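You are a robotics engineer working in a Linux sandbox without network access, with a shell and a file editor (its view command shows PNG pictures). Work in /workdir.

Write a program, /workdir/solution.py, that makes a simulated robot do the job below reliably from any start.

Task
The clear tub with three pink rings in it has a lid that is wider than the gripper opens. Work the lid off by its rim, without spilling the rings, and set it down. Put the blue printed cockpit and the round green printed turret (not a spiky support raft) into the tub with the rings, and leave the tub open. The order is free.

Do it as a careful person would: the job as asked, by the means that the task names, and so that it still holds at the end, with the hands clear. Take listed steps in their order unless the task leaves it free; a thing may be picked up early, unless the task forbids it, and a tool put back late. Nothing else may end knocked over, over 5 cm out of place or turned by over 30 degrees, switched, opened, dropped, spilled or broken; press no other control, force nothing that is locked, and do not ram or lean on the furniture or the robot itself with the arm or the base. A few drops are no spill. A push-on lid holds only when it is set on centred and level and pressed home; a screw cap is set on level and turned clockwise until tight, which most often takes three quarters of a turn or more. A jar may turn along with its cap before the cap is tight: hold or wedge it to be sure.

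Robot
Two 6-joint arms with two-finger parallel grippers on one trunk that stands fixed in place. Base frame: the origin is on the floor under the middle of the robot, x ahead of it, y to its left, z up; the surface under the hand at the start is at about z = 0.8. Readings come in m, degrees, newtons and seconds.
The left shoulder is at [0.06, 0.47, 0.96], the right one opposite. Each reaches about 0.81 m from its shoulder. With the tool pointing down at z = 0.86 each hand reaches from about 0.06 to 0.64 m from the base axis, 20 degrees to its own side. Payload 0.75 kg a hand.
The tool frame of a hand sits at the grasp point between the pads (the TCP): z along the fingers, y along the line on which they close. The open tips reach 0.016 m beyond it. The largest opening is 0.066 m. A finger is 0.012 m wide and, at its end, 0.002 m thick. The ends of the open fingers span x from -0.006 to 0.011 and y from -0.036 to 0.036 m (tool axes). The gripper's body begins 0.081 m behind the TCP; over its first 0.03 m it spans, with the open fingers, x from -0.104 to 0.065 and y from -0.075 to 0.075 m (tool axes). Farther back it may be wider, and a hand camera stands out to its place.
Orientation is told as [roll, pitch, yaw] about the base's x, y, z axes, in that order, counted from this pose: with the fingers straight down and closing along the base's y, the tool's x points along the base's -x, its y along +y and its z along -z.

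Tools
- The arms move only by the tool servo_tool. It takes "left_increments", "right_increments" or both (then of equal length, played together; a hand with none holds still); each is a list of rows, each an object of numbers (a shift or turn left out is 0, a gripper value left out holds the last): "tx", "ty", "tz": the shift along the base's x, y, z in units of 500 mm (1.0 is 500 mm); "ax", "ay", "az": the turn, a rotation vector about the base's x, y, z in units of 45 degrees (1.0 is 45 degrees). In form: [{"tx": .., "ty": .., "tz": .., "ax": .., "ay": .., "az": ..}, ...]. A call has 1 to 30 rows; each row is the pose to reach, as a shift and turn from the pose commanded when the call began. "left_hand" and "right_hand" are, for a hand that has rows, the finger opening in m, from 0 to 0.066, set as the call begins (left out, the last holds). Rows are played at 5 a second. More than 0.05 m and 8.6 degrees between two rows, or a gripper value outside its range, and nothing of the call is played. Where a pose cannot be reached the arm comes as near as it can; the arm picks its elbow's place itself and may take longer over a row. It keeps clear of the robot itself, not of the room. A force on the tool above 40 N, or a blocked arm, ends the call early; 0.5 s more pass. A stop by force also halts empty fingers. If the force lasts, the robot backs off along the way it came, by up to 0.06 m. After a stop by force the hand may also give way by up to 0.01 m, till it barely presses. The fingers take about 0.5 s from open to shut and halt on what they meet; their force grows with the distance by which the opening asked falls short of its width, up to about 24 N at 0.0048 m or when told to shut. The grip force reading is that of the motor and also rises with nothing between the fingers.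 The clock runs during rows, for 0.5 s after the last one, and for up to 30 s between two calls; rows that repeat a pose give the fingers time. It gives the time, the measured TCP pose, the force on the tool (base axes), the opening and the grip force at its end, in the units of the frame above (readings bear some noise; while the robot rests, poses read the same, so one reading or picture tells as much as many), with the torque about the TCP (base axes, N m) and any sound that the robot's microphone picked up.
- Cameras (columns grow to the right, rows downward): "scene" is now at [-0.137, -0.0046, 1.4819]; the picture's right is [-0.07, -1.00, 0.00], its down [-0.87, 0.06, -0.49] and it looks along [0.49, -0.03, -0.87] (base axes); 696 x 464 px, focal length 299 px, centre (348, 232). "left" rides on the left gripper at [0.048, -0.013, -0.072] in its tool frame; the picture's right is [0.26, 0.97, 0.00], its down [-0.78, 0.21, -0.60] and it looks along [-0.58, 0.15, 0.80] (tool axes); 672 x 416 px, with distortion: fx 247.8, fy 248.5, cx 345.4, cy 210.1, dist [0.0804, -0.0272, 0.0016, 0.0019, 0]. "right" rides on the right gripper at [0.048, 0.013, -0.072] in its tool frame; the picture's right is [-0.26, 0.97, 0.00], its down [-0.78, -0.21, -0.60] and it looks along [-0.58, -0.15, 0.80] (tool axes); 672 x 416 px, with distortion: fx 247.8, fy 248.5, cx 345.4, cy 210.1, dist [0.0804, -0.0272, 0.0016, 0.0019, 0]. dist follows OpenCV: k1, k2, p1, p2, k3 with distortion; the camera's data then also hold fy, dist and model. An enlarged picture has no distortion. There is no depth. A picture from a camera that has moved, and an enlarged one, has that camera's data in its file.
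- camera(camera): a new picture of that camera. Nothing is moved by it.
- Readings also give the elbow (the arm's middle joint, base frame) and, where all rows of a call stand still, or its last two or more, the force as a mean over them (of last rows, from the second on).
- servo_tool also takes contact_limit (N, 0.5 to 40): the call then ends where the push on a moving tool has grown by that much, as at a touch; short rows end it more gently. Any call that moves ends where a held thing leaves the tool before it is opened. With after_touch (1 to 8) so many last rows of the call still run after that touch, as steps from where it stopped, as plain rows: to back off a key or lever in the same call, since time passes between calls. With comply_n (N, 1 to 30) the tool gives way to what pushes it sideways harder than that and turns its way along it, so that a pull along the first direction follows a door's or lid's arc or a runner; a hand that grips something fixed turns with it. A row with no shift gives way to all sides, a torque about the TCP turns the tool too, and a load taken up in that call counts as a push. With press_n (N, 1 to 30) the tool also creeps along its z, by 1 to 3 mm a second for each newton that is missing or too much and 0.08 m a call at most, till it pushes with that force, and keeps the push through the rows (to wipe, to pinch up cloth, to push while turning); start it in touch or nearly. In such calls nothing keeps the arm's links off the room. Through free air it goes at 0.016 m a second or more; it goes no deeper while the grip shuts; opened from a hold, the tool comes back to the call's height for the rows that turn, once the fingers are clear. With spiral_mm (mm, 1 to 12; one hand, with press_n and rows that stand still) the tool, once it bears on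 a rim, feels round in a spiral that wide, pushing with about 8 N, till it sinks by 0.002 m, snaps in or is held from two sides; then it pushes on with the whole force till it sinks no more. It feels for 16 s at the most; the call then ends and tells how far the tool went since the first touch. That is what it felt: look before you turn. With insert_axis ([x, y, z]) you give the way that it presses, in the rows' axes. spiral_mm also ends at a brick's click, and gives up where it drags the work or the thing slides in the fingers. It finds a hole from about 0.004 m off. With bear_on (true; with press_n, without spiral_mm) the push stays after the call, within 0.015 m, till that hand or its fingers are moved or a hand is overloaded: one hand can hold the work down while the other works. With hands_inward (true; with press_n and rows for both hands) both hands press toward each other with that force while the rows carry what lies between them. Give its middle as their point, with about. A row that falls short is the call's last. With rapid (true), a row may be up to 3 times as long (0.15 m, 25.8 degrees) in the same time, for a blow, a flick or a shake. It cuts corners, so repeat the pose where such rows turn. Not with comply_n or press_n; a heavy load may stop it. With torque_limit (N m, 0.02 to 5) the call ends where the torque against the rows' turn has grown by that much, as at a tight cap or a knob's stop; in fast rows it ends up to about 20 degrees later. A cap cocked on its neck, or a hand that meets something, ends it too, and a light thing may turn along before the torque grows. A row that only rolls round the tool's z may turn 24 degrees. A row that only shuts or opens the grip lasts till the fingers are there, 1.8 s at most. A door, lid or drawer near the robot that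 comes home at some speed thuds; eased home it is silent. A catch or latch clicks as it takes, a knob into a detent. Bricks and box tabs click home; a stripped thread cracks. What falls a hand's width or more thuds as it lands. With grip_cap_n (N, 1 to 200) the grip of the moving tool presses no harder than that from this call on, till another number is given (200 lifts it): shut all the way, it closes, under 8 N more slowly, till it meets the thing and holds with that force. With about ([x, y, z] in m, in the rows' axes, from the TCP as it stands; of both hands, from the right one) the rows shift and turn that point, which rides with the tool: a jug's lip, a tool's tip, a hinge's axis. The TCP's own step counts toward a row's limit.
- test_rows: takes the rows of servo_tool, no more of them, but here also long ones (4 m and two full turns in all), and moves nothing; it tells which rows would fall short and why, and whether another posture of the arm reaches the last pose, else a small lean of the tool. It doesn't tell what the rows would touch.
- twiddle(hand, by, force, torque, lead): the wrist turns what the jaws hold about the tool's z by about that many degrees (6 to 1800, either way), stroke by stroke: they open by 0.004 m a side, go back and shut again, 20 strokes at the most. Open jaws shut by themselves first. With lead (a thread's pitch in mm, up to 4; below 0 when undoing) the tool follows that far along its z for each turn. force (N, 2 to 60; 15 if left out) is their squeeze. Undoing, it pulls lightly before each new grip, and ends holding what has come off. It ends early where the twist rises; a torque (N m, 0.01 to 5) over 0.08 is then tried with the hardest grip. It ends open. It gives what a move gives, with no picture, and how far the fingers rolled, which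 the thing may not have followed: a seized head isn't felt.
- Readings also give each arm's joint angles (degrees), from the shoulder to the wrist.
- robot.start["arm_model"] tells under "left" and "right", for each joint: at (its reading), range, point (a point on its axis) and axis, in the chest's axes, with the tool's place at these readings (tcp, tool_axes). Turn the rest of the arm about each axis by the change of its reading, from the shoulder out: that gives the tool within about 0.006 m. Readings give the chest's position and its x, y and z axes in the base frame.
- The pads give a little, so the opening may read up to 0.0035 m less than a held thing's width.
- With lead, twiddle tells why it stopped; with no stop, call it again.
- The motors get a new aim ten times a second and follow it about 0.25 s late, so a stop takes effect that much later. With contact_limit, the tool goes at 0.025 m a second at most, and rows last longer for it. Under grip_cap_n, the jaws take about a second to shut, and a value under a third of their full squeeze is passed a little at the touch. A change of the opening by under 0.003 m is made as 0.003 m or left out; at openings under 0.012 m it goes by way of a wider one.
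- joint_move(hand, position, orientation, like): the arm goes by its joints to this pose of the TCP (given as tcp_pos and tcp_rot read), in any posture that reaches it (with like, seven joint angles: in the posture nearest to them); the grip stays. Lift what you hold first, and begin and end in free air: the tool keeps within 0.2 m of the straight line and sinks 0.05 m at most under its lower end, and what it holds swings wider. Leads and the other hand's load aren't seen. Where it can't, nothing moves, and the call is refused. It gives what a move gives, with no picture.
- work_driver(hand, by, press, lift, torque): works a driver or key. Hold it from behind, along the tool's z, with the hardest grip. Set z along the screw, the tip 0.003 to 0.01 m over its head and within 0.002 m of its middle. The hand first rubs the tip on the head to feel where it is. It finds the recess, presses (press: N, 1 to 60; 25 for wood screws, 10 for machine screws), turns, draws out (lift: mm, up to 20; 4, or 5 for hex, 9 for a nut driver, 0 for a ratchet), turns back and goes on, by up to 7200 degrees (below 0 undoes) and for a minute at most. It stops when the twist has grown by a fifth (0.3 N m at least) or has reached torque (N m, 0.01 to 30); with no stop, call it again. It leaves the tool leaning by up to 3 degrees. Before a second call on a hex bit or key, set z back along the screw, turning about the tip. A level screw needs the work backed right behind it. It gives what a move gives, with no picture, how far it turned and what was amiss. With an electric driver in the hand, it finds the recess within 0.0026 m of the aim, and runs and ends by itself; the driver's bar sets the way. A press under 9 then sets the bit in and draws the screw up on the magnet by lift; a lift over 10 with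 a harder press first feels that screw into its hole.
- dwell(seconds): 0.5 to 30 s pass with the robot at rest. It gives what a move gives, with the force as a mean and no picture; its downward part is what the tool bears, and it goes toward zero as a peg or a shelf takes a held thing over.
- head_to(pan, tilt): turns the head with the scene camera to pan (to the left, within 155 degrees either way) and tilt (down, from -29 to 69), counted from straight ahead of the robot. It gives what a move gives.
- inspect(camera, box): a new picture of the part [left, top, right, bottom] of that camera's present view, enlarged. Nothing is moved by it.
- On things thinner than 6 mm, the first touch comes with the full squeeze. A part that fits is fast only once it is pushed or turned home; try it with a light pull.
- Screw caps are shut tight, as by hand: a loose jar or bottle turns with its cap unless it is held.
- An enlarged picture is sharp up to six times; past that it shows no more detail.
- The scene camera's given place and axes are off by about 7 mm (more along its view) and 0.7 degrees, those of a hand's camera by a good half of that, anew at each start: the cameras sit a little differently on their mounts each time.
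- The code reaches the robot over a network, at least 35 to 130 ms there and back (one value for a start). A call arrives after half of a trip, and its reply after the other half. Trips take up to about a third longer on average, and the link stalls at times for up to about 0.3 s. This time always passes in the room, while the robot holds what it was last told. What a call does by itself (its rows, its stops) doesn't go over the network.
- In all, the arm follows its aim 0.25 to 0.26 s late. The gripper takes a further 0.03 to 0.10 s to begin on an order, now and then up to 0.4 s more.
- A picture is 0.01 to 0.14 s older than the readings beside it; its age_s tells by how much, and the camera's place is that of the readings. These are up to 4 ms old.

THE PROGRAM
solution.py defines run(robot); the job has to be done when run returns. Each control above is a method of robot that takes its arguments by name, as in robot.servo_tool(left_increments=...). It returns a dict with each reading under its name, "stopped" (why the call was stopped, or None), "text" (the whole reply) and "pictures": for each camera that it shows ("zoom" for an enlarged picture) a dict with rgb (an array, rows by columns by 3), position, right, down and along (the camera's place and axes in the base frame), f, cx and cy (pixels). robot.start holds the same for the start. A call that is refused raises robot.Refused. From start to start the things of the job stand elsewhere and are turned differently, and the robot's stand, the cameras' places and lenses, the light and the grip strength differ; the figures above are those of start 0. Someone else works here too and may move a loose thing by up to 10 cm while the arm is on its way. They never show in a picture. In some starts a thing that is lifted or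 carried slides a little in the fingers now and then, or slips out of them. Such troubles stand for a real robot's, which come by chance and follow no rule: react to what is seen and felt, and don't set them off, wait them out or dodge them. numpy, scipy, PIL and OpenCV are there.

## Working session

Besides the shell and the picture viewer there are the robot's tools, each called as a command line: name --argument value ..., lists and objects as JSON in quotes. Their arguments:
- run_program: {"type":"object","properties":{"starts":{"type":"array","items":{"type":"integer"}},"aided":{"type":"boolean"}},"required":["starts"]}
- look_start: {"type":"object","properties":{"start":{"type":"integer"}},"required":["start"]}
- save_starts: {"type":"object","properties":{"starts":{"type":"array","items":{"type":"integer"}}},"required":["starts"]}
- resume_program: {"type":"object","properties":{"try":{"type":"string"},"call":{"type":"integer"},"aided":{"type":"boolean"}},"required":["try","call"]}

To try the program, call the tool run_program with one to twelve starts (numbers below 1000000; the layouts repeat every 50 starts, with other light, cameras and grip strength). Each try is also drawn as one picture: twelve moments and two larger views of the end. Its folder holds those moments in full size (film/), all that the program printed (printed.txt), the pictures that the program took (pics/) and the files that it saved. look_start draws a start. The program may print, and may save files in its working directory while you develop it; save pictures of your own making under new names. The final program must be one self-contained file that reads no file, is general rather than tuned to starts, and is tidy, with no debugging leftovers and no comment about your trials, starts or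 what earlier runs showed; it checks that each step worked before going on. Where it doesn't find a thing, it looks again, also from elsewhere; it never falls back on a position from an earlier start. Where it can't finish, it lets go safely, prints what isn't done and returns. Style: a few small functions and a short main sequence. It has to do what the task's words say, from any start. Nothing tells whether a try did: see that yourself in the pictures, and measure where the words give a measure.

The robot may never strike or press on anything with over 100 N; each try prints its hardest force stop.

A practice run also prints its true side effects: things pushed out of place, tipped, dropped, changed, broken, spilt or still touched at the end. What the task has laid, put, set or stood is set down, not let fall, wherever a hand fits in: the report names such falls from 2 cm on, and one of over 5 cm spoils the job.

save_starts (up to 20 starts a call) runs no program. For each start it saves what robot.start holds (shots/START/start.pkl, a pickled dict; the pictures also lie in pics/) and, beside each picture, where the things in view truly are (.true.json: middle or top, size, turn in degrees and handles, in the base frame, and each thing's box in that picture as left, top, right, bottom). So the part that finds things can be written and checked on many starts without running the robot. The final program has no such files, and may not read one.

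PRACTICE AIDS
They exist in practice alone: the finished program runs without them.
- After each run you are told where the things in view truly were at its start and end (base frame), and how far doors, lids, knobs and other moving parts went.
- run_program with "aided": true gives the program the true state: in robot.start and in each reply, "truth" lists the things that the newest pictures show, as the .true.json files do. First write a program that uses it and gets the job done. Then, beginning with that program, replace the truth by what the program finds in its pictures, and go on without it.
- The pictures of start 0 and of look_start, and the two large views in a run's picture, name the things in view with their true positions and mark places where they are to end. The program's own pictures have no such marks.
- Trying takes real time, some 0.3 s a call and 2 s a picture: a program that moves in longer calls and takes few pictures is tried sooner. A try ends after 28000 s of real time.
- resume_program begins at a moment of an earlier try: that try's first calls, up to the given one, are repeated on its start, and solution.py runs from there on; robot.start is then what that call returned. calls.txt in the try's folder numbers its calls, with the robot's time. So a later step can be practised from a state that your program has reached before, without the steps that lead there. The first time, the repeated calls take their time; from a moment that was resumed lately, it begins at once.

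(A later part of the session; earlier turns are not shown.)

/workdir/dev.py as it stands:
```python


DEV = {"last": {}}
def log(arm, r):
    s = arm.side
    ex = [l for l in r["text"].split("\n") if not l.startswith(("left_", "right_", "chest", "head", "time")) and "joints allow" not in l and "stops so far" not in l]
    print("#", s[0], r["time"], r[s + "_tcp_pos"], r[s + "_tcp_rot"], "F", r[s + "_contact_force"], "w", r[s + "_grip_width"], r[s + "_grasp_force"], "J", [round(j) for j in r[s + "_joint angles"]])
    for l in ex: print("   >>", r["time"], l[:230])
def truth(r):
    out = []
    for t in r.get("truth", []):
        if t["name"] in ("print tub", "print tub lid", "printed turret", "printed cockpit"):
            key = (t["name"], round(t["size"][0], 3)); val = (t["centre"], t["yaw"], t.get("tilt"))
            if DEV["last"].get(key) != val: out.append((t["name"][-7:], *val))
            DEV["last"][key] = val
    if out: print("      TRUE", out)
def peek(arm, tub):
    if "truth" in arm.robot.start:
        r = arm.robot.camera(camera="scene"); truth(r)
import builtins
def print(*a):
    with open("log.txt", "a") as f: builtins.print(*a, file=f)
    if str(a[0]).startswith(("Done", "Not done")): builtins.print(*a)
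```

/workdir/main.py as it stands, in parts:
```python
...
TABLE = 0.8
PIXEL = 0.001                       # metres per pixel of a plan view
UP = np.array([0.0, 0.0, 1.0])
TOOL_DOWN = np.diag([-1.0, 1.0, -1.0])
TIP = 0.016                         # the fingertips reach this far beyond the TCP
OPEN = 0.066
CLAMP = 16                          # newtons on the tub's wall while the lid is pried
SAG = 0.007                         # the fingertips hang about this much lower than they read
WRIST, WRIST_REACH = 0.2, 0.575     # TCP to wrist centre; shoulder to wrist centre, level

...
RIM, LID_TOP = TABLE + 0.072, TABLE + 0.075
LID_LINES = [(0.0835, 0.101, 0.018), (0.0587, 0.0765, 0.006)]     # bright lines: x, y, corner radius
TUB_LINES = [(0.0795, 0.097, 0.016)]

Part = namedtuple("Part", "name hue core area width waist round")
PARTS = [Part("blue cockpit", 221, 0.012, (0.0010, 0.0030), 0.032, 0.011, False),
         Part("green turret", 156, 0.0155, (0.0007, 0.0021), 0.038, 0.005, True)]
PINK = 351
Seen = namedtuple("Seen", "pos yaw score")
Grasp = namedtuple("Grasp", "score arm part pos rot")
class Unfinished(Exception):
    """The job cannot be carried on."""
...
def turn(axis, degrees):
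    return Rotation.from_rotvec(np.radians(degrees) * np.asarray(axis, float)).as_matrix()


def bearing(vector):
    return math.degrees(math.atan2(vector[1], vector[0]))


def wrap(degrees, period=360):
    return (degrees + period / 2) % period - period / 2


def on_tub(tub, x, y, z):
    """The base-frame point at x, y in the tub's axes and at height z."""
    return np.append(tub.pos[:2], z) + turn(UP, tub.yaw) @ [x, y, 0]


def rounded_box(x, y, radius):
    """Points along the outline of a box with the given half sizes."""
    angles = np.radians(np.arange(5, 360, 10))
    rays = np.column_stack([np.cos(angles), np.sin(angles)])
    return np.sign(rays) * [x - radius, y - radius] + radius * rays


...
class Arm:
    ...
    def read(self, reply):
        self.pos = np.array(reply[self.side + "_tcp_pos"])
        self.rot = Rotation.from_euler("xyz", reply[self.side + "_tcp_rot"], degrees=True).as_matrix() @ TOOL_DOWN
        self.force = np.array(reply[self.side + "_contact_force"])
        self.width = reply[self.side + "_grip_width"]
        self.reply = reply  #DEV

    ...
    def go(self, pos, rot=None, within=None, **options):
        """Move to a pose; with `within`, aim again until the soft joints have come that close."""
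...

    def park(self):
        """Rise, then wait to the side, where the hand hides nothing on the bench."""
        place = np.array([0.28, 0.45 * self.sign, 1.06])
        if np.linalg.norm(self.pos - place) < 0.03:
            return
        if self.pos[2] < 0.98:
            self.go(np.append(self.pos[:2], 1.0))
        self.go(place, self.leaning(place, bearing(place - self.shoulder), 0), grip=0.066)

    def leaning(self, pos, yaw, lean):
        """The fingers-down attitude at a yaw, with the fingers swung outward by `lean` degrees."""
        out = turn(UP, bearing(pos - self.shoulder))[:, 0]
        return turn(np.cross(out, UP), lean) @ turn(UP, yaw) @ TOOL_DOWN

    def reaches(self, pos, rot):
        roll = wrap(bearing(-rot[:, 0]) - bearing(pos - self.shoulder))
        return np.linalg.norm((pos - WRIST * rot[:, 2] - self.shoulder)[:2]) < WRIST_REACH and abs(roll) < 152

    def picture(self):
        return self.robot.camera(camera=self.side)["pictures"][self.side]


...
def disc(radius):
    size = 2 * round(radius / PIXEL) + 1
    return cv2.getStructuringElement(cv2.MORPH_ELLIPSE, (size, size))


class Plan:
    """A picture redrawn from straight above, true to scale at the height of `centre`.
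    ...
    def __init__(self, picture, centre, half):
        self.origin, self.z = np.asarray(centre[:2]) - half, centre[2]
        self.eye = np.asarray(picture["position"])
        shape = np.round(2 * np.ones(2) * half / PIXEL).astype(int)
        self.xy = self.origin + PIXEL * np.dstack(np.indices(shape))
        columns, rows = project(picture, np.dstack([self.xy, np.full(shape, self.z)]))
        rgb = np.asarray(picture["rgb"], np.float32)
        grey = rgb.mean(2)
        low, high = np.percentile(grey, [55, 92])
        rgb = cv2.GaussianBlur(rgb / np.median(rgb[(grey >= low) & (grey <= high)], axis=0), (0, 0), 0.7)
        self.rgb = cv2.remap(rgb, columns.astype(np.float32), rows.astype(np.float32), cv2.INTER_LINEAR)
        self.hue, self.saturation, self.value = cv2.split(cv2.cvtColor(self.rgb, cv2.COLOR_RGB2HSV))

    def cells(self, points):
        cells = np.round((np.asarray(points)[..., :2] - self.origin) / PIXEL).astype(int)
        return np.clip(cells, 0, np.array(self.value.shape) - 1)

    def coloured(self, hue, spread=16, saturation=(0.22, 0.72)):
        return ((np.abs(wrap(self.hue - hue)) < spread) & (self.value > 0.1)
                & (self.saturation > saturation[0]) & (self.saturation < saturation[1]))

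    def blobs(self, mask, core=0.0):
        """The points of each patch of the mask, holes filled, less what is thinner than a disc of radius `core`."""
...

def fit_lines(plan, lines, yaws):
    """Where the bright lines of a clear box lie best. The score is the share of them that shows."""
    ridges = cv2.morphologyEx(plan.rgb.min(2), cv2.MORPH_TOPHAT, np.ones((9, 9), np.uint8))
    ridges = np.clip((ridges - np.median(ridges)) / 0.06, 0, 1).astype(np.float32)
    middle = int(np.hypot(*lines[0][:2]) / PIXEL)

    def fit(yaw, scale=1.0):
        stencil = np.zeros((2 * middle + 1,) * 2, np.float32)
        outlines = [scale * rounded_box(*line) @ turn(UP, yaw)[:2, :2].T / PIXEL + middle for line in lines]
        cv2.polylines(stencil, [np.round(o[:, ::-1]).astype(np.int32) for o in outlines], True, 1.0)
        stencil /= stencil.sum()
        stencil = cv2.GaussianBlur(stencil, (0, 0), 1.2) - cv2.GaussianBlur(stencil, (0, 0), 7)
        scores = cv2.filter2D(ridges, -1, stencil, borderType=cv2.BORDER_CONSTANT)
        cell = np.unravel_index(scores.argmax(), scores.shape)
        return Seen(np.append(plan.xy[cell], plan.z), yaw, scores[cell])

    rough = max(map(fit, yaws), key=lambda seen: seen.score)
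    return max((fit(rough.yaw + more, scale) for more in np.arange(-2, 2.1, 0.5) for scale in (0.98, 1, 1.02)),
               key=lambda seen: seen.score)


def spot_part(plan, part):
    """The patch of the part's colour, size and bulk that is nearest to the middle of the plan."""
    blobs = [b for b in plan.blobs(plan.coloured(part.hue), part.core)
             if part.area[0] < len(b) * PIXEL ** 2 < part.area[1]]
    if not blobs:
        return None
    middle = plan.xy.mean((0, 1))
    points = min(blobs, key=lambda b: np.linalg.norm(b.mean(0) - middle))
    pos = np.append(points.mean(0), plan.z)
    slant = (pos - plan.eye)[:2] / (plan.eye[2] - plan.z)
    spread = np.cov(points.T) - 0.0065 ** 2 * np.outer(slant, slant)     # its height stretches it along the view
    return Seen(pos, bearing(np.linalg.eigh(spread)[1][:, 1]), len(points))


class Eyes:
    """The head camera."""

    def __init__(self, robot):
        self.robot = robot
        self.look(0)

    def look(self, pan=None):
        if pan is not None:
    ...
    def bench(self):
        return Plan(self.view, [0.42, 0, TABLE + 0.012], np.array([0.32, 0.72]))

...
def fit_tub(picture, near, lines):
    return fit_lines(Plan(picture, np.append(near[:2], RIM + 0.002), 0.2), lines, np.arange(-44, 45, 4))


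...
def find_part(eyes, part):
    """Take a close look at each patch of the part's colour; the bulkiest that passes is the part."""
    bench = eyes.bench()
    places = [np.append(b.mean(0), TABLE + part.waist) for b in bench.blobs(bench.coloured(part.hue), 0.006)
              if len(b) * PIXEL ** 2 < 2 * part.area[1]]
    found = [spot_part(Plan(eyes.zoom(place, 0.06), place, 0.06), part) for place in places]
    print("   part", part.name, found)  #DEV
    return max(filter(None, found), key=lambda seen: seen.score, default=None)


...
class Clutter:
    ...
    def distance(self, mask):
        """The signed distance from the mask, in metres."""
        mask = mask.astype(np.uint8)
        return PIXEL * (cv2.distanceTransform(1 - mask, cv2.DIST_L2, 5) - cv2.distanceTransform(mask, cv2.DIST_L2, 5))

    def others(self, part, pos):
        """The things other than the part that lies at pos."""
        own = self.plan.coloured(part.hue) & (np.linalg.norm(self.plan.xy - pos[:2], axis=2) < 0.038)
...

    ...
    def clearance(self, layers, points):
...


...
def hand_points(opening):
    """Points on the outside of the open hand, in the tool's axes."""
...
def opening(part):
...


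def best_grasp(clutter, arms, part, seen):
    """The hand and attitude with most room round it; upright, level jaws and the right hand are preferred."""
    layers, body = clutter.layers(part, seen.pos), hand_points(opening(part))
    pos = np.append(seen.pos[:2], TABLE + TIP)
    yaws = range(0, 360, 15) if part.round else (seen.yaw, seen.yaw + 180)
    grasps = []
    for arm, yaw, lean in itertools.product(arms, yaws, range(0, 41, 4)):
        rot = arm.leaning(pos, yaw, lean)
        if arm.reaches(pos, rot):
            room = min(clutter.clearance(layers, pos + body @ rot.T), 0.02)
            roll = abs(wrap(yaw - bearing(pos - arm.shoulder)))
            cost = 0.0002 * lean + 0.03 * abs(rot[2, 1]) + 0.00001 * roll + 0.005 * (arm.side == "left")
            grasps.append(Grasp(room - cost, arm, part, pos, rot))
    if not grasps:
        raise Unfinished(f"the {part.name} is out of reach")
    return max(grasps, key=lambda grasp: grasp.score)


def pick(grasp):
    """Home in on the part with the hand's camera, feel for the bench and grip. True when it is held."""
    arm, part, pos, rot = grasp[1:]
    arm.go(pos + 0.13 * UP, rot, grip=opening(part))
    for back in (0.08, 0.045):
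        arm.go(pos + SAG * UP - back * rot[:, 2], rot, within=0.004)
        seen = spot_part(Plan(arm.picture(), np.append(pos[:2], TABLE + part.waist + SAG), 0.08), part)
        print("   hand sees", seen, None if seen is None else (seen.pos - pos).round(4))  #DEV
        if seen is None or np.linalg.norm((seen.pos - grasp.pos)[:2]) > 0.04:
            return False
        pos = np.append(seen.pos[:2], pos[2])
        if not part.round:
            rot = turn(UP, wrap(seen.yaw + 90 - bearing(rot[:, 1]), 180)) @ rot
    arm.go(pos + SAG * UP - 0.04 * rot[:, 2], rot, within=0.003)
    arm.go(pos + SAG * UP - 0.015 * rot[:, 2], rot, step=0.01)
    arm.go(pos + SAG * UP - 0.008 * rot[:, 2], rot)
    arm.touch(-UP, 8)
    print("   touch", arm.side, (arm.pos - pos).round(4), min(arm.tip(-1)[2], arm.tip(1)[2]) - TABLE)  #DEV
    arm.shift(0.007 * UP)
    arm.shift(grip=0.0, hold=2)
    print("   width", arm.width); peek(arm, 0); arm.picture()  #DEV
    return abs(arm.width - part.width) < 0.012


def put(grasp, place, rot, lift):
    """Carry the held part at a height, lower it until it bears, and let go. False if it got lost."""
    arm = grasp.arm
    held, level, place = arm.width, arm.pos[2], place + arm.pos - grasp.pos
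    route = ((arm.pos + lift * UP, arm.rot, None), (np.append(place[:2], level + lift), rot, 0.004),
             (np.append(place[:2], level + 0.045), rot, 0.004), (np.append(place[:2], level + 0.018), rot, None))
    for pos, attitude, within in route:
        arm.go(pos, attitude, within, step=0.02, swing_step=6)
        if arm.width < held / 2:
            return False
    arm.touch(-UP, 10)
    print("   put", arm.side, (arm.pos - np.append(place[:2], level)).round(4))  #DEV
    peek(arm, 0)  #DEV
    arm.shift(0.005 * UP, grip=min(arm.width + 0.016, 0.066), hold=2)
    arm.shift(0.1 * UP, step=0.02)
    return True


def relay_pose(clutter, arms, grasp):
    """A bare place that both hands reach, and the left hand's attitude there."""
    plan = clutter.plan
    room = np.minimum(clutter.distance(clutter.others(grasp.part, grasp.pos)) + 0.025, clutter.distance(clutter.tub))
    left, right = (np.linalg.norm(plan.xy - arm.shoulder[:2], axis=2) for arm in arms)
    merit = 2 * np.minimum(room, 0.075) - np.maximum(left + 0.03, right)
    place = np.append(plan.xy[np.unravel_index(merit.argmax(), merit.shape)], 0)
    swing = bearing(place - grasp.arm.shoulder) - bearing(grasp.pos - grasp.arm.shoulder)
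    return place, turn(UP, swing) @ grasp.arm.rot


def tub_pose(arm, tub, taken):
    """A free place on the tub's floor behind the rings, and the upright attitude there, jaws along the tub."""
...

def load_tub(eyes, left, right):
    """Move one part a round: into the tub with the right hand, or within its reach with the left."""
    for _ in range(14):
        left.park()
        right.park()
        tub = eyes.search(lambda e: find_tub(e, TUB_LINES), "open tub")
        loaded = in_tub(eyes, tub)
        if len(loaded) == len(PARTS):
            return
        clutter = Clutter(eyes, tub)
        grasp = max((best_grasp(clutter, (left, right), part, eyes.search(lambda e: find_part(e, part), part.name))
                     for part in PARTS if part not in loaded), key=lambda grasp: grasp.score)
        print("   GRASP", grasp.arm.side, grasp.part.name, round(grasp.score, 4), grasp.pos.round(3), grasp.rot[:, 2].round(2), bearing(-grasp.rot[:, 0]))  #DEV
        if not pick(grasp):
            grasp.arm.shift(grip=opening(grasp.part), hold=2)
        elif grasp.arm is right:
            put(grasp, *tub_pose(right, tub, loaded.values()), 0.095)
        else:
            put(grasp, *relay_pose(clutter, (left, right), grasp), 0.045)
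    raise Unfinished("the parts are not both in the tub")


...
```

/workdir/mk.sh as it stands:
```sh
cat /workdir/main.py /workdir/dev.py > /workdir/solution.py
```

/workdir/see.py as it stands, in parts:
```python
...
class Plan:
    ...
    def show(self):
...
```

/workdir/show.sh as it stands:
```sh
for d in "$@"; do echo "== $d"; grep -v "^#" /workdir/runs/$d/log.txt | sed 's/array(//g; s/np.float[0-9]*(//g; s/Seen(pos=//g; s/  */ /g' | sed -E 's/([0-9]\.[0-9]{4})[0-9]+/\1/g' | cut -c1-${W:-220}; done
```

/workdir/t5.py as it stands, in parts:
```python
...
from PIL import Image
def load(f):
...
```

View /tmp/m.png

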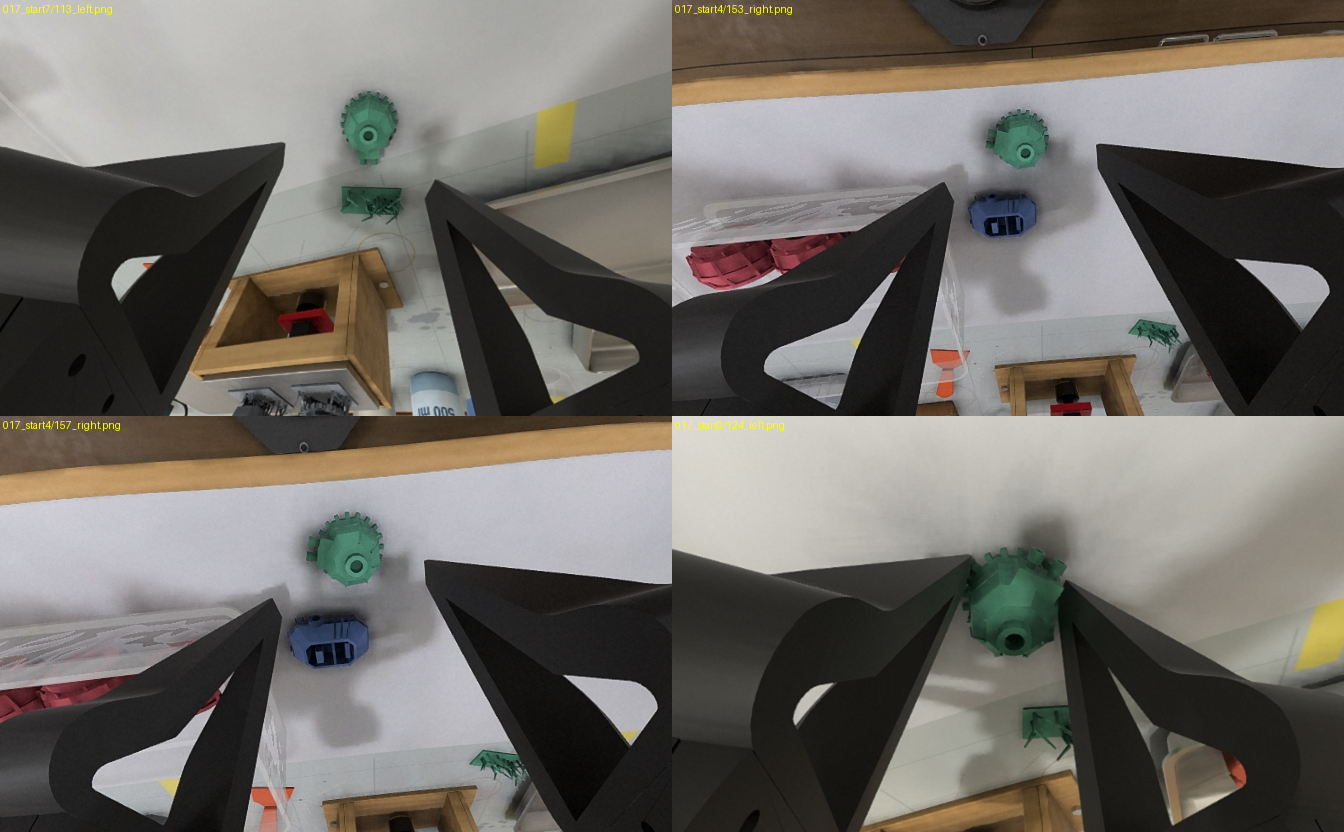

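```bash
cd /workdir && cat > x2.py <<'EOF'

def run(robot):
    left, right = Arm(robot, "left", []), Arm(robot, "right", [])
    left.park(); right.park()
    first = True
    for arm in (left, right):
        for x, y in ((0.2, -0.01), (0.22, -0.01), (0.24, -0.01), (0.26, -0.01), (0.2, 0.06), (0.22, 0.06), (0.24, 0.06), (0.26, 0.06), (0.2,0.14), (0.22,0.14)):
            if arm is right and y > 0.1: continue
            out = []
            for roll in (-135, -90, -45, 0, 45, 90, 135):
                pos = np.array([x, y, 0.816])
                rot = arm.leaning(pos, bearing(pos - arm.shoulder) + roll, 0)
                rows = [dict(zip(("tx", "ty", "tz", "ax", "ay", "az"), np.append((p - arm.pos) / 0.5, Rotation.from_matrix(rot @ arm.rot.T).as_rotvec(degrees=True) / 45).tolist())) for p in (pos + 0.13 * UP, pos)]
                r = robot.test_rows(**{arm.side + "_increments": rows})
                if first or (x, y, roll) == (0.26, 0.06, 0): print(list(r.keys()), r["text"][:900]); first = False
                t = r["text"]
                out.append("body" if "body" in t else "str" if "stretch" in t else "lim" if "short by" in t else ".")
            print("P", arm.side, x, y, out)
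EOF
cat main.py dev.py x2.py > solution.py
cat > t7.py <<'EOF'
import glob, pickle, numpy as np, cv2, main as m
from t5 import load
m.print=lambda *a:None
def stats(plan,hue):
    out=[]
    for b in plan.blobs(plan.coloured(hue),0.004):
        if len(b)<300: continue
        mask=np.zeros(plan.value.shape,np.uint8); mask[tuple(plan.cells(b).T)]=1
        r=cv2.distanceTransform(mask,cv2.DIST_L2,5).max()
        out.append((b.mean(0).round(3).tolist(),len(b),round(float(r),1),round(float(np.pi*r*r/len(b)),2)))
    return out
for f in [sorted(glob.glob('runs/017_start7/pics/*left.png'))[1],*sorted(glob.glob('runs/017_start4/pics/*right.png'))[1:3],*sorted(glob.glob('runs/017_start4/pics/*left.png'))[1:3],*sorted(glob.glob('runs/017_start0/pics/*left.png'))[1:7]]:
    pic=load(f); c=pic['position']+pic['along']*(0.812-pic['position'][2])/pic['along'][2]; c=(c+pic['position'])/2; c[2]=0.812
    p=m.Plan(pic,c,0.15); print(f[5:],round(pic['position'][2],3),'G',stats(p,156),'B',stats(p,221))
for f in sorted(glob.glob('runs/012_*/data.pkl')):
    d=pickle.load(open(f,'rb'))
    if f.endswith('start0/data.pkl'): print(d.keys() if isinstance(d,dict) else len(d))
EOF
python t7.py; cat t3.py | head -30
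```

```text
017_start7/pics/113_left.png 0.974 G [([0.477, 0.14], 1051, 16.0, 0.77), ([0.533, 0.13], 1122, 12.8, 0.46)] B []
017_start4/pics/153_right.png 0.971 G [([0.296, 0.048], 1040, 17.0, 0.87)] B [([0.358, 0.034], 2070, 22.0, 0.73)]
017_start4/pics/157_right.png 0.939 G [([0.293, 0.049], 964, 16.2, 0.85)] B [([0.354, 0.036], 2030, 22.2, 0.76)]
017_start4/pics/112_left.png 0.975 G [([0.49, 0.267], 1057, 16.6, 0.82), ([0.531, 0.208], 1230, 13.2, 0.44)] B []
017_start4/pics/115_left.png 0.94 G [([0.491, 0.269], 1107, 16.2, 0.74), ([0.531, 0.212], 1213, 13.2, 0.45)] B []
017_start0/pics/108_left.png 0.974 G [([0.394, 0.198], 1134, 17.4, 0.84), ([0.475, 0.2], 1308, 14.2, 0.48)] B []
017_start0/pics/112_left.png 0.94 G [([0.391, 0.201], 1074, 17.2, 0.86), ([0.468, 0.202], 1232, 14.2, 0.51)] B []
017_start0/pics/124_left.png 0.891 G [([0.389, 0.2], 1338, 17.4, 0.71), ([0.463, 0.198], 636, 12.4, 0.76)] B []
017_start0/pics/149_left.png 0.965 G [] B [([0.368, 0.034], 1878, 18.4, 0.57)]
017_start0/pics/153_left.png 0.932 G [] B [([0.366, 0.039], 1791, 18.2, 0.58)]
017_start0/pics/166_left.png 0.886 G [] B [([0.362, 0.039], 2266, 21.4, 0.63)]
dict_keys(['scene', 'truth', 'tub', 'parts'])
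from solution import *
import pickle,glob,time
from PIL import Image
np.set_printoptions(precision=4,suppress=True,linewidth=200)
class FakeEyes(Eyes):
    def __init__(s,D): s.view=D['scene']; s.skew=np.zeros(3); s.D=D
    def zoom(s,c,h): return s.D['tub'] if h>0.1 else s.D['parts']
class R: start=pickle.load(open('shots/0/start.pkl','rb'))
arms=(Arm(R,'left'),Arm(R,'right'))
ims=[]
for f in sorted(glob.glob('runs/012_*/data.pkl')):
    D=pickle.load(open(f,'rb')); e=FakeEyes(D); t0=time.time()
    T=[t for t in D['truth']]
    tub=find_tub(e,LID_LINES); tt=np.array([t['centre'] for t in T if t['name']=='print tub'][0])
    print(f,'err',(tub.pos-tt)[:2],tub.yaw,tub.score,'open-score',fit_tub(D['tub'],tub.pos,TUB_LINES).score,time.time()-t0)
    c=Clutter(e,tub); pl=lid_place(c,tub); print('   lid',np.round(pl,2))
    im=(np.clip(c.plan.rgb*170,0,255)).astype(np.uint8); im[c.things]//=3
    for p in PARTS:
        s=find_part(e,p); t=min(T,key=lambda t:np.linalg.norm(np.array(t['centre'])-s.pos))
        g=best_grasp(c,arms,p,s); g.arm.rot=g.rot
        rp=relay_pose(c,arms,g)[0]
        print('      ',t['name'],(s.pos-t['centre']-(tub.pos-tt))[:2],'yaw err',round(wrap(s.yaw-t['yaw']-90,180)),s.score,g.arm.side,round(g.score,4),'lean',round(np.degrees(np.arccos(min(1,-g.rot[2,2])))),'yaw',round(bearing(-g.rot[:,0])),'relay',rp[:2],time.time()-t0)
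        for q in c.plan.cells(g.pos+hand_points(opening(p))@g.rot.T): cv2.circle(im,(int(q[1]),int(q[0])),2,(255,0,0) if g.arm.side=='left' else (0,0,255),-1)
        q=c.plan.cells(rp); cv2.circle(im,(int(q[1]),int(q[0])),8,(255,0,255),2)
    L=c.layers(p,s.pos); im[L[2][0]<0,0]=120
    q=c.plan.cells(on_tub(tub,*pl,0)); cv2.rectangle(im,(int(q[1]-102),int(q[0]-85)),(int(q[1]+102),int(q[0]+85)),(0,255,0),2)
    ims.append(cv2.resize(im[::-1,::-1][:,200:],None,fx=0.55,fy=0.55,interpolation=cv2.INTER_AREA))
Image.fromarray(np.vstack([np.hstack(ims[i:i+2]) for i in (2,4,10)])).save('/tmp/m.png')
```

run_program --starts '[0]'

```text
start 0: the program ran to its end; ended at 18 s after 128 calls; force stops 0; side effects: none; picture: runs/018_start0/film.png
truly, at the start (base frame, m): print tub middle [0.33, -0.1, 0.836], turned -90.0 degrees; printed cockpit middle [0.375, 0.044, 0.812], turned -170.0 degrees; printed turret middle [0.401, 0.211, 0.814], turned -140.0 degrees; print tub lid middle [0.33, -0.1, 0.87], turned -90.0 degrees; printed collar middle [0.293, -0.101, 0.825], turned -91.0 degrees; printed collar middle [0.293, -0.153, 0.825], turned -91.0 degrees; printed collar middle [0.294, -0.049, 0.825], turned -91.0 degrees; cockpit print middle [0.59, 0.07, 0.918], turned -90.0 degrees; turret print middle [0.59, 0.132, 0.921], turned -90.0 degrees; support raft middle [0.485, 0.205, 0.81], turned -110.0 degrees; loaded build plate middle [0.59, 0.1, 0.856], turned -90.0 degrees; support raft middle [0.485, -0.325, 0.812], turned -50.0 degrees; plastic scraper middle [0.548, -0.06, 0.803], turned -15.0 degrees; printed hull middle [0.55, -0.23, 0.815], turned -90.0 degrees; printed cockpit middle [0.57, 0.31, 0.814], turned -70.0 degrees
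truly, at the end (base frame, m): print tub middle [0.33, -0.1, 0.836], turned -90.0 degrees; printed cockpit middle [0.375, 0.044, 0.812], turned -170.0 degrees; printed turret middle [0.401, 0.211, 0.814], turned -140.0 degrees; masking tape middle [0.49, -0.475, 0.809], turned -90.0 degrees; support raft middle [0.485, -0.325, 0.812], turned -50.0 degrees; sponge middle [0.51, -0.56, 0.816]; printed collar middle [0.293, -0.153, 0.825], turned -91.0 degrees; beaker middle [0.59, -0.4, 0.845], turned -90.0 degrees; print tub lid middle [0.33, -0.1, 0.87], turned -90.0 degrees; steel parts tray middle [0.57, 0.35, 0.81], turned -88.0 degrees; printed collar middle [0.52, 0.66, 0.813], turned -50.0 degrees; printed cockpit middle [0.57, 0.31, 0.814], turned -70.0 degrees; support raft middle [0.485, 0.205, 0.81], turned -110.0 degrees; support raft middle [0.61, 0.5, 0.808], turned -25.0 degrees; printed collar middle [0.293, -0.101, 0.825], turned -91.0 degrees; stirring bar middle [0.61, -0.53, 0.805], turned -70.0 degrees
```

```bash
cd /workdir && cut -c1-700 runs/018_start0/log.txt | tr -d "'," ; sed -n 1,3p runs/018_start0/calls.txt
```

```text
# l 2.9 [0.2812 0.447 1.0666] [-0.9 0.2 -5.0] F [13.0 -1.8 5.6] w 0.066 0.0 J [5 -26 0 114 1 92 0]
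# r 5.5 [0.2798 -0.4484 1.0634] [0.8 0.5 5.3] F [10.4 1.0 6.8] w 0.066 0.0 J [5 -26 0 114 1 92 0]
[stopped text left hand would fall short pictures] left hand would fall short: row 1 2 (row 1: joint 6 at its end (1 is at the shoulder); short by 0.128 m and 42.0 degrees; no clear posture reaches the last pose from here)
P left 0.2 -0.01 [lim body body body body body body]
P left 0.22 -0.01 [lim . body body . . body]
P left 0.24 -0.01 [lim . . . . . .]
P left 0.26 -0.01 [lim . . . . . .]
P left 0.2 0.06 [lim body body body body body body]
P left 0.22 0.06 [lim . body body . . body]
P left 0.24 0.06 [lim . . . . . .]
[stopped text every row is in reach pictures] every row is in reach
P left 0.26 0.06 [lim . . . . . .]
P left 0.2 0.14 [lim body body body body body body]
P left 0.22 0.14 [lim . body body . . body]
P right 0.2 -0.01 [body body body body body body lim]
P right 0.22 -0.01 [body . . body body . lim]
P right 0.24 -0.01 [. . . . . . lim]
P right 0.26 -0.01 [. . . . . . lim]
P right 0.2 0.06 [body body body body body body lim]
P right 0.22 0.06 [body . . body . . lim]
P right 0.24 0.06 [. . . . . . lim]
[stopped text every row is in reach pictures] every row is in reach
P right 0.26 0.06 [. . . . . . lim]
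1 2.9 s servo_tool
2 5.5 s servo_tool
3 5.6 s test_rows
```

```bash
cd /workdir && python - <<'EOF'
s=open('main.py').read()
s=s.replace('''LID_LINES = [(0.0835, 0.101, 0.018), (0.0587, 0.0765, 0.006)]     # bright lines: x, y, corner radius
TUB_LINES = [(0.0795, 0.097, 0.016)]''','''# The bright lines of each: half sizes, corner radius and depth below the top.
LID_LINES = [(0.0835, 0.101, 0.018, 0), (0.0587, 0.0765, 0.006, 0)]
TUB_LINES = [(0.0795, 0.097, 0.016, 0.003), (0.064, 0.082, 0.008, 0.073)]''')
a=s.index('def fit_lines'); b=s.index('class Eyes:')
s=s[:a]+'''def fit_lines(plan, lines, yaws):
    """Where the bright lines of a clear box lie best. The score is the share of them that shows."""
    ridges = cv2.morphologyEx(plan.rgb.min(2), cv2.MORPH_TOPHAT, np.ones((9, 9), np.uint8))
    ridges = np.clip((ridges - np.median(ridges)) / 0.06, 0, 1).astype(np.float32)
    eye, middle = plan.eye - plan.centre, 160

    def fit(yaw, scale=1.0):
        stencil = np.zeros((2 * middle + 1,) * 2, np.float32)
        for *size, depth in lines:
            outline = scale * rounded_box(*size) @ turn(UP, yaw)[:2, :2].T
            outline += (eye[:2] - outline) * depth / (eye[2] + depth)
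            cv2.polylines(stencil, [np.round(outline[:, ::-1] / PIXEL + middle).astype(np.int32)], True, 1.0)
        stencil /= stencil.sum()
        stencil = cv2.GaussianBlur(stencil, (0, 0), 1.2) - cv2.GaussianBlur(stencil, (0, 0), 7)
        scores = cv2.filter2D(ridges, -1, stencil, borderType=cv2.BORDER_CONSTANT)
        cell = np.unravel_index(scores.argmax(), scores.shape)
        return Seen(np.append(plan.xy[cell], plan.centre[2]), yaw, scores[cell])

    rough = max(map(fit, yaws), key=lambda seen: seen.score)
    return max((fit(rough.yaw + more, scale) for more in np.arange(-2, 2.1, 0.5) for scale in (0.98, 1, 1.02)),
               key=lambda seen: seen.score)


def spot_part(plan, part):
    """The most compact patch of the part's colour and size. The score is the share of its largest inner disc."""
    found = []
    for points in plan.blobs(plan.coloured(part.hue), 0.009):
        mask = np.zeros(plan.value.shape, np.uint8)
        mask[tuple(plan.cells(points).T)] = 1
        radius = cv2.distanceTransform(np.pad(mask, 1), cv2.DIST_L2, 5).max()
        compact = np.pi * radius ** 2 / len(points)
        print("      blob", part.name[:4], points.mean(0).round(3), len(points), round(radius, 1), round(compact, 2))  #DEV
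        if part.area[0] < len(points) * PIXEL ** 2 < part.area[1] and compact > part.compact:
            points = max(plan.blobs(mask, 0.75 * radius * PIXEL), key=len)
            pos = np.append(points.mean(0), plan.centre[2])
            slant = (pos - plan.eye)[:2] / (plan.eye - pos)[2]
            spread = np.cov(points.T) - 0.0065 ** 2 * np.outer(slant, slant)    # its height stretches it
            found.append(Seen(pos, bearing(np.linalg.eigh(spread)[1][:, 1]), compact))
    return max(found, key=lambda seen: seen.score, default=None)


'''+s[b:]
s=s.replace("self.origin, self.z = np.asarray(centre[:2]) - half, centre[2]\n        self.eye = np.asarray(picture[\"position\"])","self.centre, self.eye = np.asarray(centre), np.asarray(picture[\"position\"])\n        self.origin = self.centre[:2] - half").replace("np.full(shape, self.z)","np.full(shape, centre[2])")
s=s.replace('''"name hue core area width waist round")
PARTS = [Part("blue cockpit", 221, 0.012, (0.0010, 0.0030), 0.032, 0.011, False),
         Part("green turret", 156, 0.0155, (0.0007, 0.0021), 0.038, 0.005, True)]''','''"name hue area compact width waist round")
PARTS = [Part("blue cockpit", 221, (0.0009, 0.0032), 0.3, 0.032, 0.011, False),
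         Part("green turret", 156, (0.0007, 0.0021), 0.64, 0.038, 0.005, True)]''')
open('main.py','w').write(s)
EOF
cat > t8.py <<'EOF'
import glob, pickle, numpy as np, cv2, main as m, time
from t5 import load
class FakeEyes(m.Eyes):
    def __init__(s,D): s.view=D['scene']; s.D=D
    def zoom(s,c,h): return s.D['tub'] if h>0.1 else s.D['parts']
out=[]
m.print=lambda *a: out.append(a[1:2]+a[3:]) if 'blob' in a[0] else None
for f in sorted(glob.glob('runs/012_*/data.pkl')):
    D=pickle.load(open(f,'rb')); e=FakeEyes(D); out.clear()
    for p in m.PARTS: m.find_part(e,p)
    print(f[9:16],sorted(set((a,b,round(float(c)),float(d)) for a,b,c,d in out)))
m.print=lambda *a:None
for r,c in [('016_start0',(0.329,-0.093)),('016_start4',(0.382,-0.112)),('015_start9',(0.392,-0.151)),('015_start7',(0.382,-0.176)),('017_start9',(0.388,-0.18)),('017_start0',(0.33,-0.082))]:
    fs=sorted(glob.glob(f'runs/{r}/pics/*zoom.png'))
    for f in (fs[0],fs[-1] if r<'017' else fs[-2 if r[-1]=='9' else -3]):
        pic=load(f); t=time.time(); print(r,c,[(s.pos.round(3)[:2].tolist(),float(s.yaw),round(float(s.score),2)) for s in (m.fit_tub(pic,np.array(c)-[0.02,0],L) for L in (m.TUB_LINES,m.LID_LINES))],round(time.time()-t,1))
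EOF
python t8.py
```

```text
start0/ [('blue', 1923, 21, 0.7200000286102295), ('gree', 174, 5, 0.44999998807907104), ('gree', 1333, 14, 0.46000000834465027), ('gree', 1401, 18, 0.7599999904632568)]
start10 [('blue', 1894, 20, 0.6899999976158142), ('gree', 1300, 14, 0.49000000953674316), ('gree', 1428, 18, 0.7300000190734863)]
start11 [('blue', 1944, 21, 0.6899999976158142), ('gree', 1317, 14, 0.47999998927116394), ('gree', 1382, 18, 0.7400000095367432)]
start13 [('blue', 2313, 25, 0.8199999928474426), ('gree', 1425, 15, 0.4699999988079071), ('gree', 1660, 19, 0.6499999761581421)]
start14 [('blue', 1427, 18, 0.7400000095367432), ('gree', 1405, 15, 0.47999998927116394), ('gree', 1421, 19, 0.7799999713897705)]
start17 [('blue', 1937, 21, 0.7200000286102295), ('gree', 1283, 14, 0.47999998927116394), ('gree', 1364, 18, 0.7400000095367432)]
start2/ [('blue', 2009, 21, 0.6700000166893005), ('gree', 1385, 14, 0.46000000834465027), ('gree', 1508, 18, 0.6899999976158142)]
start4/ [('blue', 1907, 21, 0.7099999785423279), ('gree', 460, 7, 0.33000001311302185), ('gree', 563, 11, 0.6800000071525574), ('gree', 1334, 14, 0.4699999988079071), ('gree', 1533, 18, 0.6800000071525574)]
start6/ [('blue', 1812, 18, 0.5699999928474426), ('gree', 1411, 15, 0.4699999988079071), ('gree', 1437, 18, 0.7099999785423279)]
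start7/ [('blue', 1786, 19, 0.6499999761581421), ('gree', 590, 9, 0.4300000071525574), ('gree', 1018, 15, 0.6899999976158142), ('gree', 1316, 14, 0.47999998927116394), ('gree', 1435, 17, 0.6600000262260437)]
start8/ [('blue', 1817, 19, 0.6200000047683716), ('gree', 1355, 14, 0.4699999988079071), ('gree', 1545, 19, 0.7300000190734863)]
start9/ [('blue', 1858, 18, 0.5699999928474426), ('gree', 1310, 18, 0.8100000023841858), ('gree', 1396, 15, 0.47999998927116394)]
016_start0 (0.329, -0.093) [([0.324, -0.082], 0.0, 0.28), ([0.326, -0.082], 0.0, 0.39)] 1.4
016_start0 (0.329, -0.093) [([0.327, -0.093], 0.5, 0.34), ([0.324, -0.094], 0.5, 0.23)] 1.8
016_start4 (0.382, -0.112) [([0.377, -0.106], 0.0, 0.29), ([0.379, -0.106], 1.5, 0.4)] 1.4
016_start4 (0.382, -0.112) [([0.38, -0.112], 1.5, 0.31), ([0.341, -0.106], 1.0, 0.15)] 1.6
015_start9 (0.392, -0.151) [([0.388, -0.164], -0.5, 0.27), ([0.39, -0.165], 0.0, 0.41)] 1.6
015_start9 (0.392, -0.151) [([0.39, -0.151], 0.5, 0.33), ([0.388, -0.15], 0.5, 0.2)] 1.4
015_start7 (0.382, -0.176) [([0.38, -0.197], 0.0, 0.26), ([0.382, -0.199], 0.0, 0.38)] 1.4
015_start7 (0.382, -0.176) [([0.38, -0.174], 0.0, 0.28), ([0.376, -0.176], 0.0, 0.16)] 1.4
017_start9 (0.388, -0.18) [([0.387, -0.165], -0.5, 0.24), ([0.39, -0.165], 0.0, 0.41)] 1.3
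017_start9 (0.388, -0.18) [([0.386, -0.181], -0.5, 0.27), ([0.384, -0.18], -0.5, 0.18)] 1.4
017_start0 (0.33, -0.082) [([0.324, -0.081], 0.5, 0.29), ([0.326, -0.082], 0.0, 0.39)] 1.3
017_start0 (0.33, -0.082) [([0.329, -0.082], -2.0, 0.31), ([0.324, -0.102], -2.0, 0.18)] 1.4
```

```bash
cd /workdir && python - <<'EOF'
s=open('main.py').read()
a=s.index('def spot_part'); b=s.index('class Eyes:')
s=s[:a]+'''def spot_part(picture, part, near, within):
    """The bulkiest patch of the part's colour, size and shape within some metres of a point."""
    plan, found = Plan(picture, near, within + 0.035), []
    for points in plan.blobs(plan.coloured(part.hue), 0.009):
        mask = np.zeros(plan.value.shape, np.uint8)
        mask[tuple(plan.cells(points).T)] = 1
        radius = PIXEL * cv2.distanceTransform(np.pad(mask, 1), cv2.DIST_L2, 5).max()
        area = len(points) * PIXEL ** 2
        print("      blob", part.name[:4], (points.mean(0) - near[:2]).round(3), len(points), round(float(radius), 4), round(float(np.pi * radius ** 2 / area), 2))  #DEV
        if (part.area[0] < area < part.area[1] and np.pi * radius ** 2 > part.compact * area
                and np.linalg.norm(points.mean(0) - near[:2]) < within):
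            points = max(plan.blobs(mask, 0.7 * radius), key=len)
            pos = np.append(points.mean(0), near[2])
            slant = (pos - plan.eye)[:2] / (plan.eye - pos)[2]
            spread = np.cov(points.T) - 0.0065 ** 2 * np.outer(slant, slant)    # its height stretches it
            found.append(Seen(pos, bearing(np.linalg.eigh(spread)[1][:, 1]), radius))
    return max(found, key=lambda seen: seen.score, default=None)


'''+s[b:]
s=s.replace("0.64, 0.038","0.57, 0.038")
s=s.replace("spot_part(Plan(eyes.zoom(place, 0.06), place, 0.06), part)","spot_part(eyes.zoom(place, 0.07), part, place, 0.04)")
s=s.replace("spot_part(Plan(arm.picture(), np.append(pos[:2], TABLE + part.waist + SAG), 0.08), part)","spot_part(arm.picture(), part, np.append(pos[:2], TABLE + part.waist + SAG), 0.05)")
s=s.replace("if seen is None or np.linalg.norm((seen.pos - grasp.pos)[:2]) > 0.04:","if seen is None:")
s=s.replace("SAG = 0.007 ","SAG = 0.002 ")
s=s.replace("WRIST, WRIST_REACH = 0.2, 0.575     # TCP to wrist centre; shoulder to wrist centre, level","WRIST = 0.2                         # from the TCP to the wrist's centre\nREACH, CHEST = 0.565, 0.265         # the wrist keeps within this of the shoulder, and this far ahead")
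a=s.index('    def park(self):'); b=s.index('    def picture(self):')
s=s[:a]+'''    def park(self):
        """Rise, then wait to the side, where the hand hides nothing on the bench."""
        place = np.array([0.28, 0.45 * self.sign, 1.06])
        if np.linalg.norm(self.pos - place) < 0.04:
            return
        if self.pos[2] < 0.96:
            self.go(np.append(self.pos[:2], 0.98))
        self.go(place, TOOL_DOWN, grip=OPEN)

    def roll(self, pos, rot):
        """How far the hand is turned about its fingers from the arm's own plane."""
        return self.sign * wrap(bearing(-rot[:, 0]) - bearing(pos - self.shoulder))

    def reaches(self, pos, rot):
        wrist = pos - WRIST * rot[:, 2]
        return (np.linalg.norm((wrist - self.shoulder)[:2]) < REACH and wrist[0] > CHEST
                and -100 < self.roll(wrist, rot) < 145)

'''+s[b:]
a=s.index('def best_grasp'); b=s.index('def pick(')
s=s[:a]+'''def best_grasp(clutter, arms, part, seen):
    """The hand and attitude with most room round it; upright, level jaws and the right hand are preferred."""
    layers, body = clutter.layers(part, seen.pos), hand_points(opening(part))
    pos = np.append(seen.pos[:2], TABLE + TIP)
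    yaws = range(0, 360, 15) if part.round else (seen.yaw, seen.yaw + 180)
    leans = [(0, np.eye(3))] + [(lean, turn(turn(UP, side)[:, 0], lean))
                                for side in range(0, 360, 45) for lean in range(5, 41, 5)]
    grasps = []
    for arm, upright, (lean, tilt) in itertools.product(arms, [turn(UP, yaw) @ TOOL_DOWN for yaw in yaws], leans):
        rot = tilt @ upright
        if arm.reaches(pos, rot):
            room = min(clutter.clearance(layers, pos + body @ rot.T), 0.02)
            cost = (0.0003 * lean + 0.03 * abs(rot[2, 1]) + 0.00001 * abs(arm.roll(pos, rot))
                    + 0.012 * (arm.side == "left"))
            grasps.append(Grasp(room - cost, arm, part, pos, rot))
    if not grasps:
        raise Unfinished(f"the {part.name} is out of reach")
    return max(grasps, key=lambda grasp: grasp.score)


'''+s[b:]
a=s.index('def relay_pose'); b=s.index('def load_tub')
s=s[:a]+'''def upright(arm, place, yaw):
    """Fingers straight down, at the yaw or its opposite, whichever turns the wrist less."""
    return min((turn(UP, yaw + flip) @ TOOL_DOWN for flip in (0, 180)),
               key=lambda rot: abs(arm.roll(place, rot) - arm.roll(arm.pos, arm.rot) / 2))


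def relay_place(clutter, arms, grasp):
    """A bare place that both hands reach."""
    plan = clutter.plan
    room = np.minimum(clutter.distance(clutter.others(grasp.part, grasp.pos)) + 0.025, clutter.distance(clutter.tub))
    left, right = (np.linalg.norm(plan.xy - arm.shoulder[:2], axis=2) for arm in arms)
    merit = 2 * np.minimum(room, 0.075) - right - 9 * np.maximum(left - REACH + 0.02, 0) - (plan.xy[..., 0] < 0.28)
    return np.append(plan.xy[np.unravel_index(merit.argmax(), merit.shape)], 0)


def tub_place(tub, taken):
    """A free place on the tub's floor behind the rings."""
    places = [on_tub(tub, 0.024, y, 0) for y in (-0.028, 0.028)]
    return max(places, key=lambda p: min((np.linalg.norm(p[:2] - xy) for xy in taken), default=0))


'''+s[b:]
s=s.replace('''put(grasp, *tub_pose(right, tub, loaded.values()), 0.095)''','''put(grasp, tub_place(tub, loaded.values()), tub.yaw, 0.095)''')
s=s.replace('''put(grasp, *relay_pose(clutter, (left, right), grasp), 0.045)''','''put(grasp, relay_place(clutter, (left, right), grasp), 90, 0.05)''')
s=s.replace("def put(grasp, place, rot, lift):","def put(grasp, place, yaw, lift):").replace('''    held, level, place = arm.width, arm.pos[2], place + arm.pos - grasp.pos
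''','''    held, level, place = arm.width, arm.pos[2], place + arm.pos - grasp.pos
    rot = upright(arm, place, yaw)
''')
s=s.replace("for _ in range(14):","for _ in range(8):")
s=s.replace("peek(arm, 0); arm.picture()","peek(arm, 0)")
open('main.py','w').write(s)
EOF
./mk.sh; cat > sum.sh <<'EOF'
for d in "$@"; do ./show.sh $d | grep -v "^ A \|lid place\|^ tips\|^ now\|^ part\|^ tub\|^ blob\|^ TRUE\|^ clamped\|^ in tub" | sed -E 's/hand sees \[.*\]\), yaw=([-0-9]*).*\) \[(.*) [-0-9.]* *\]/sees(\2)/; s/touch [a-z]* \[.*\] /t=/; s/width /w=/; s/GRASP ([lr])[a-z]* [a-z]* ([a-z]{3})[a-z]*/\n  G \1 \2/; s/ 0.816\]/]/; s/popped (True|False) toe ([-0-9.]*) A.* ([0-9.]*) *\]$/pop \1 \2 z=\3/; s/put [a-z]* /put/; s/ >> [0-9.]* heard: / /; s/CAL ([lr])[a-z]*/\1/' | cut -c1-150 | tr '\n' '|' | sed 's/|  G/\n  G/g; s/| */ /g; s/ \+/ /g'; echo; done
EOF
chmod +x sum.sh
```

```text
(no output)
```

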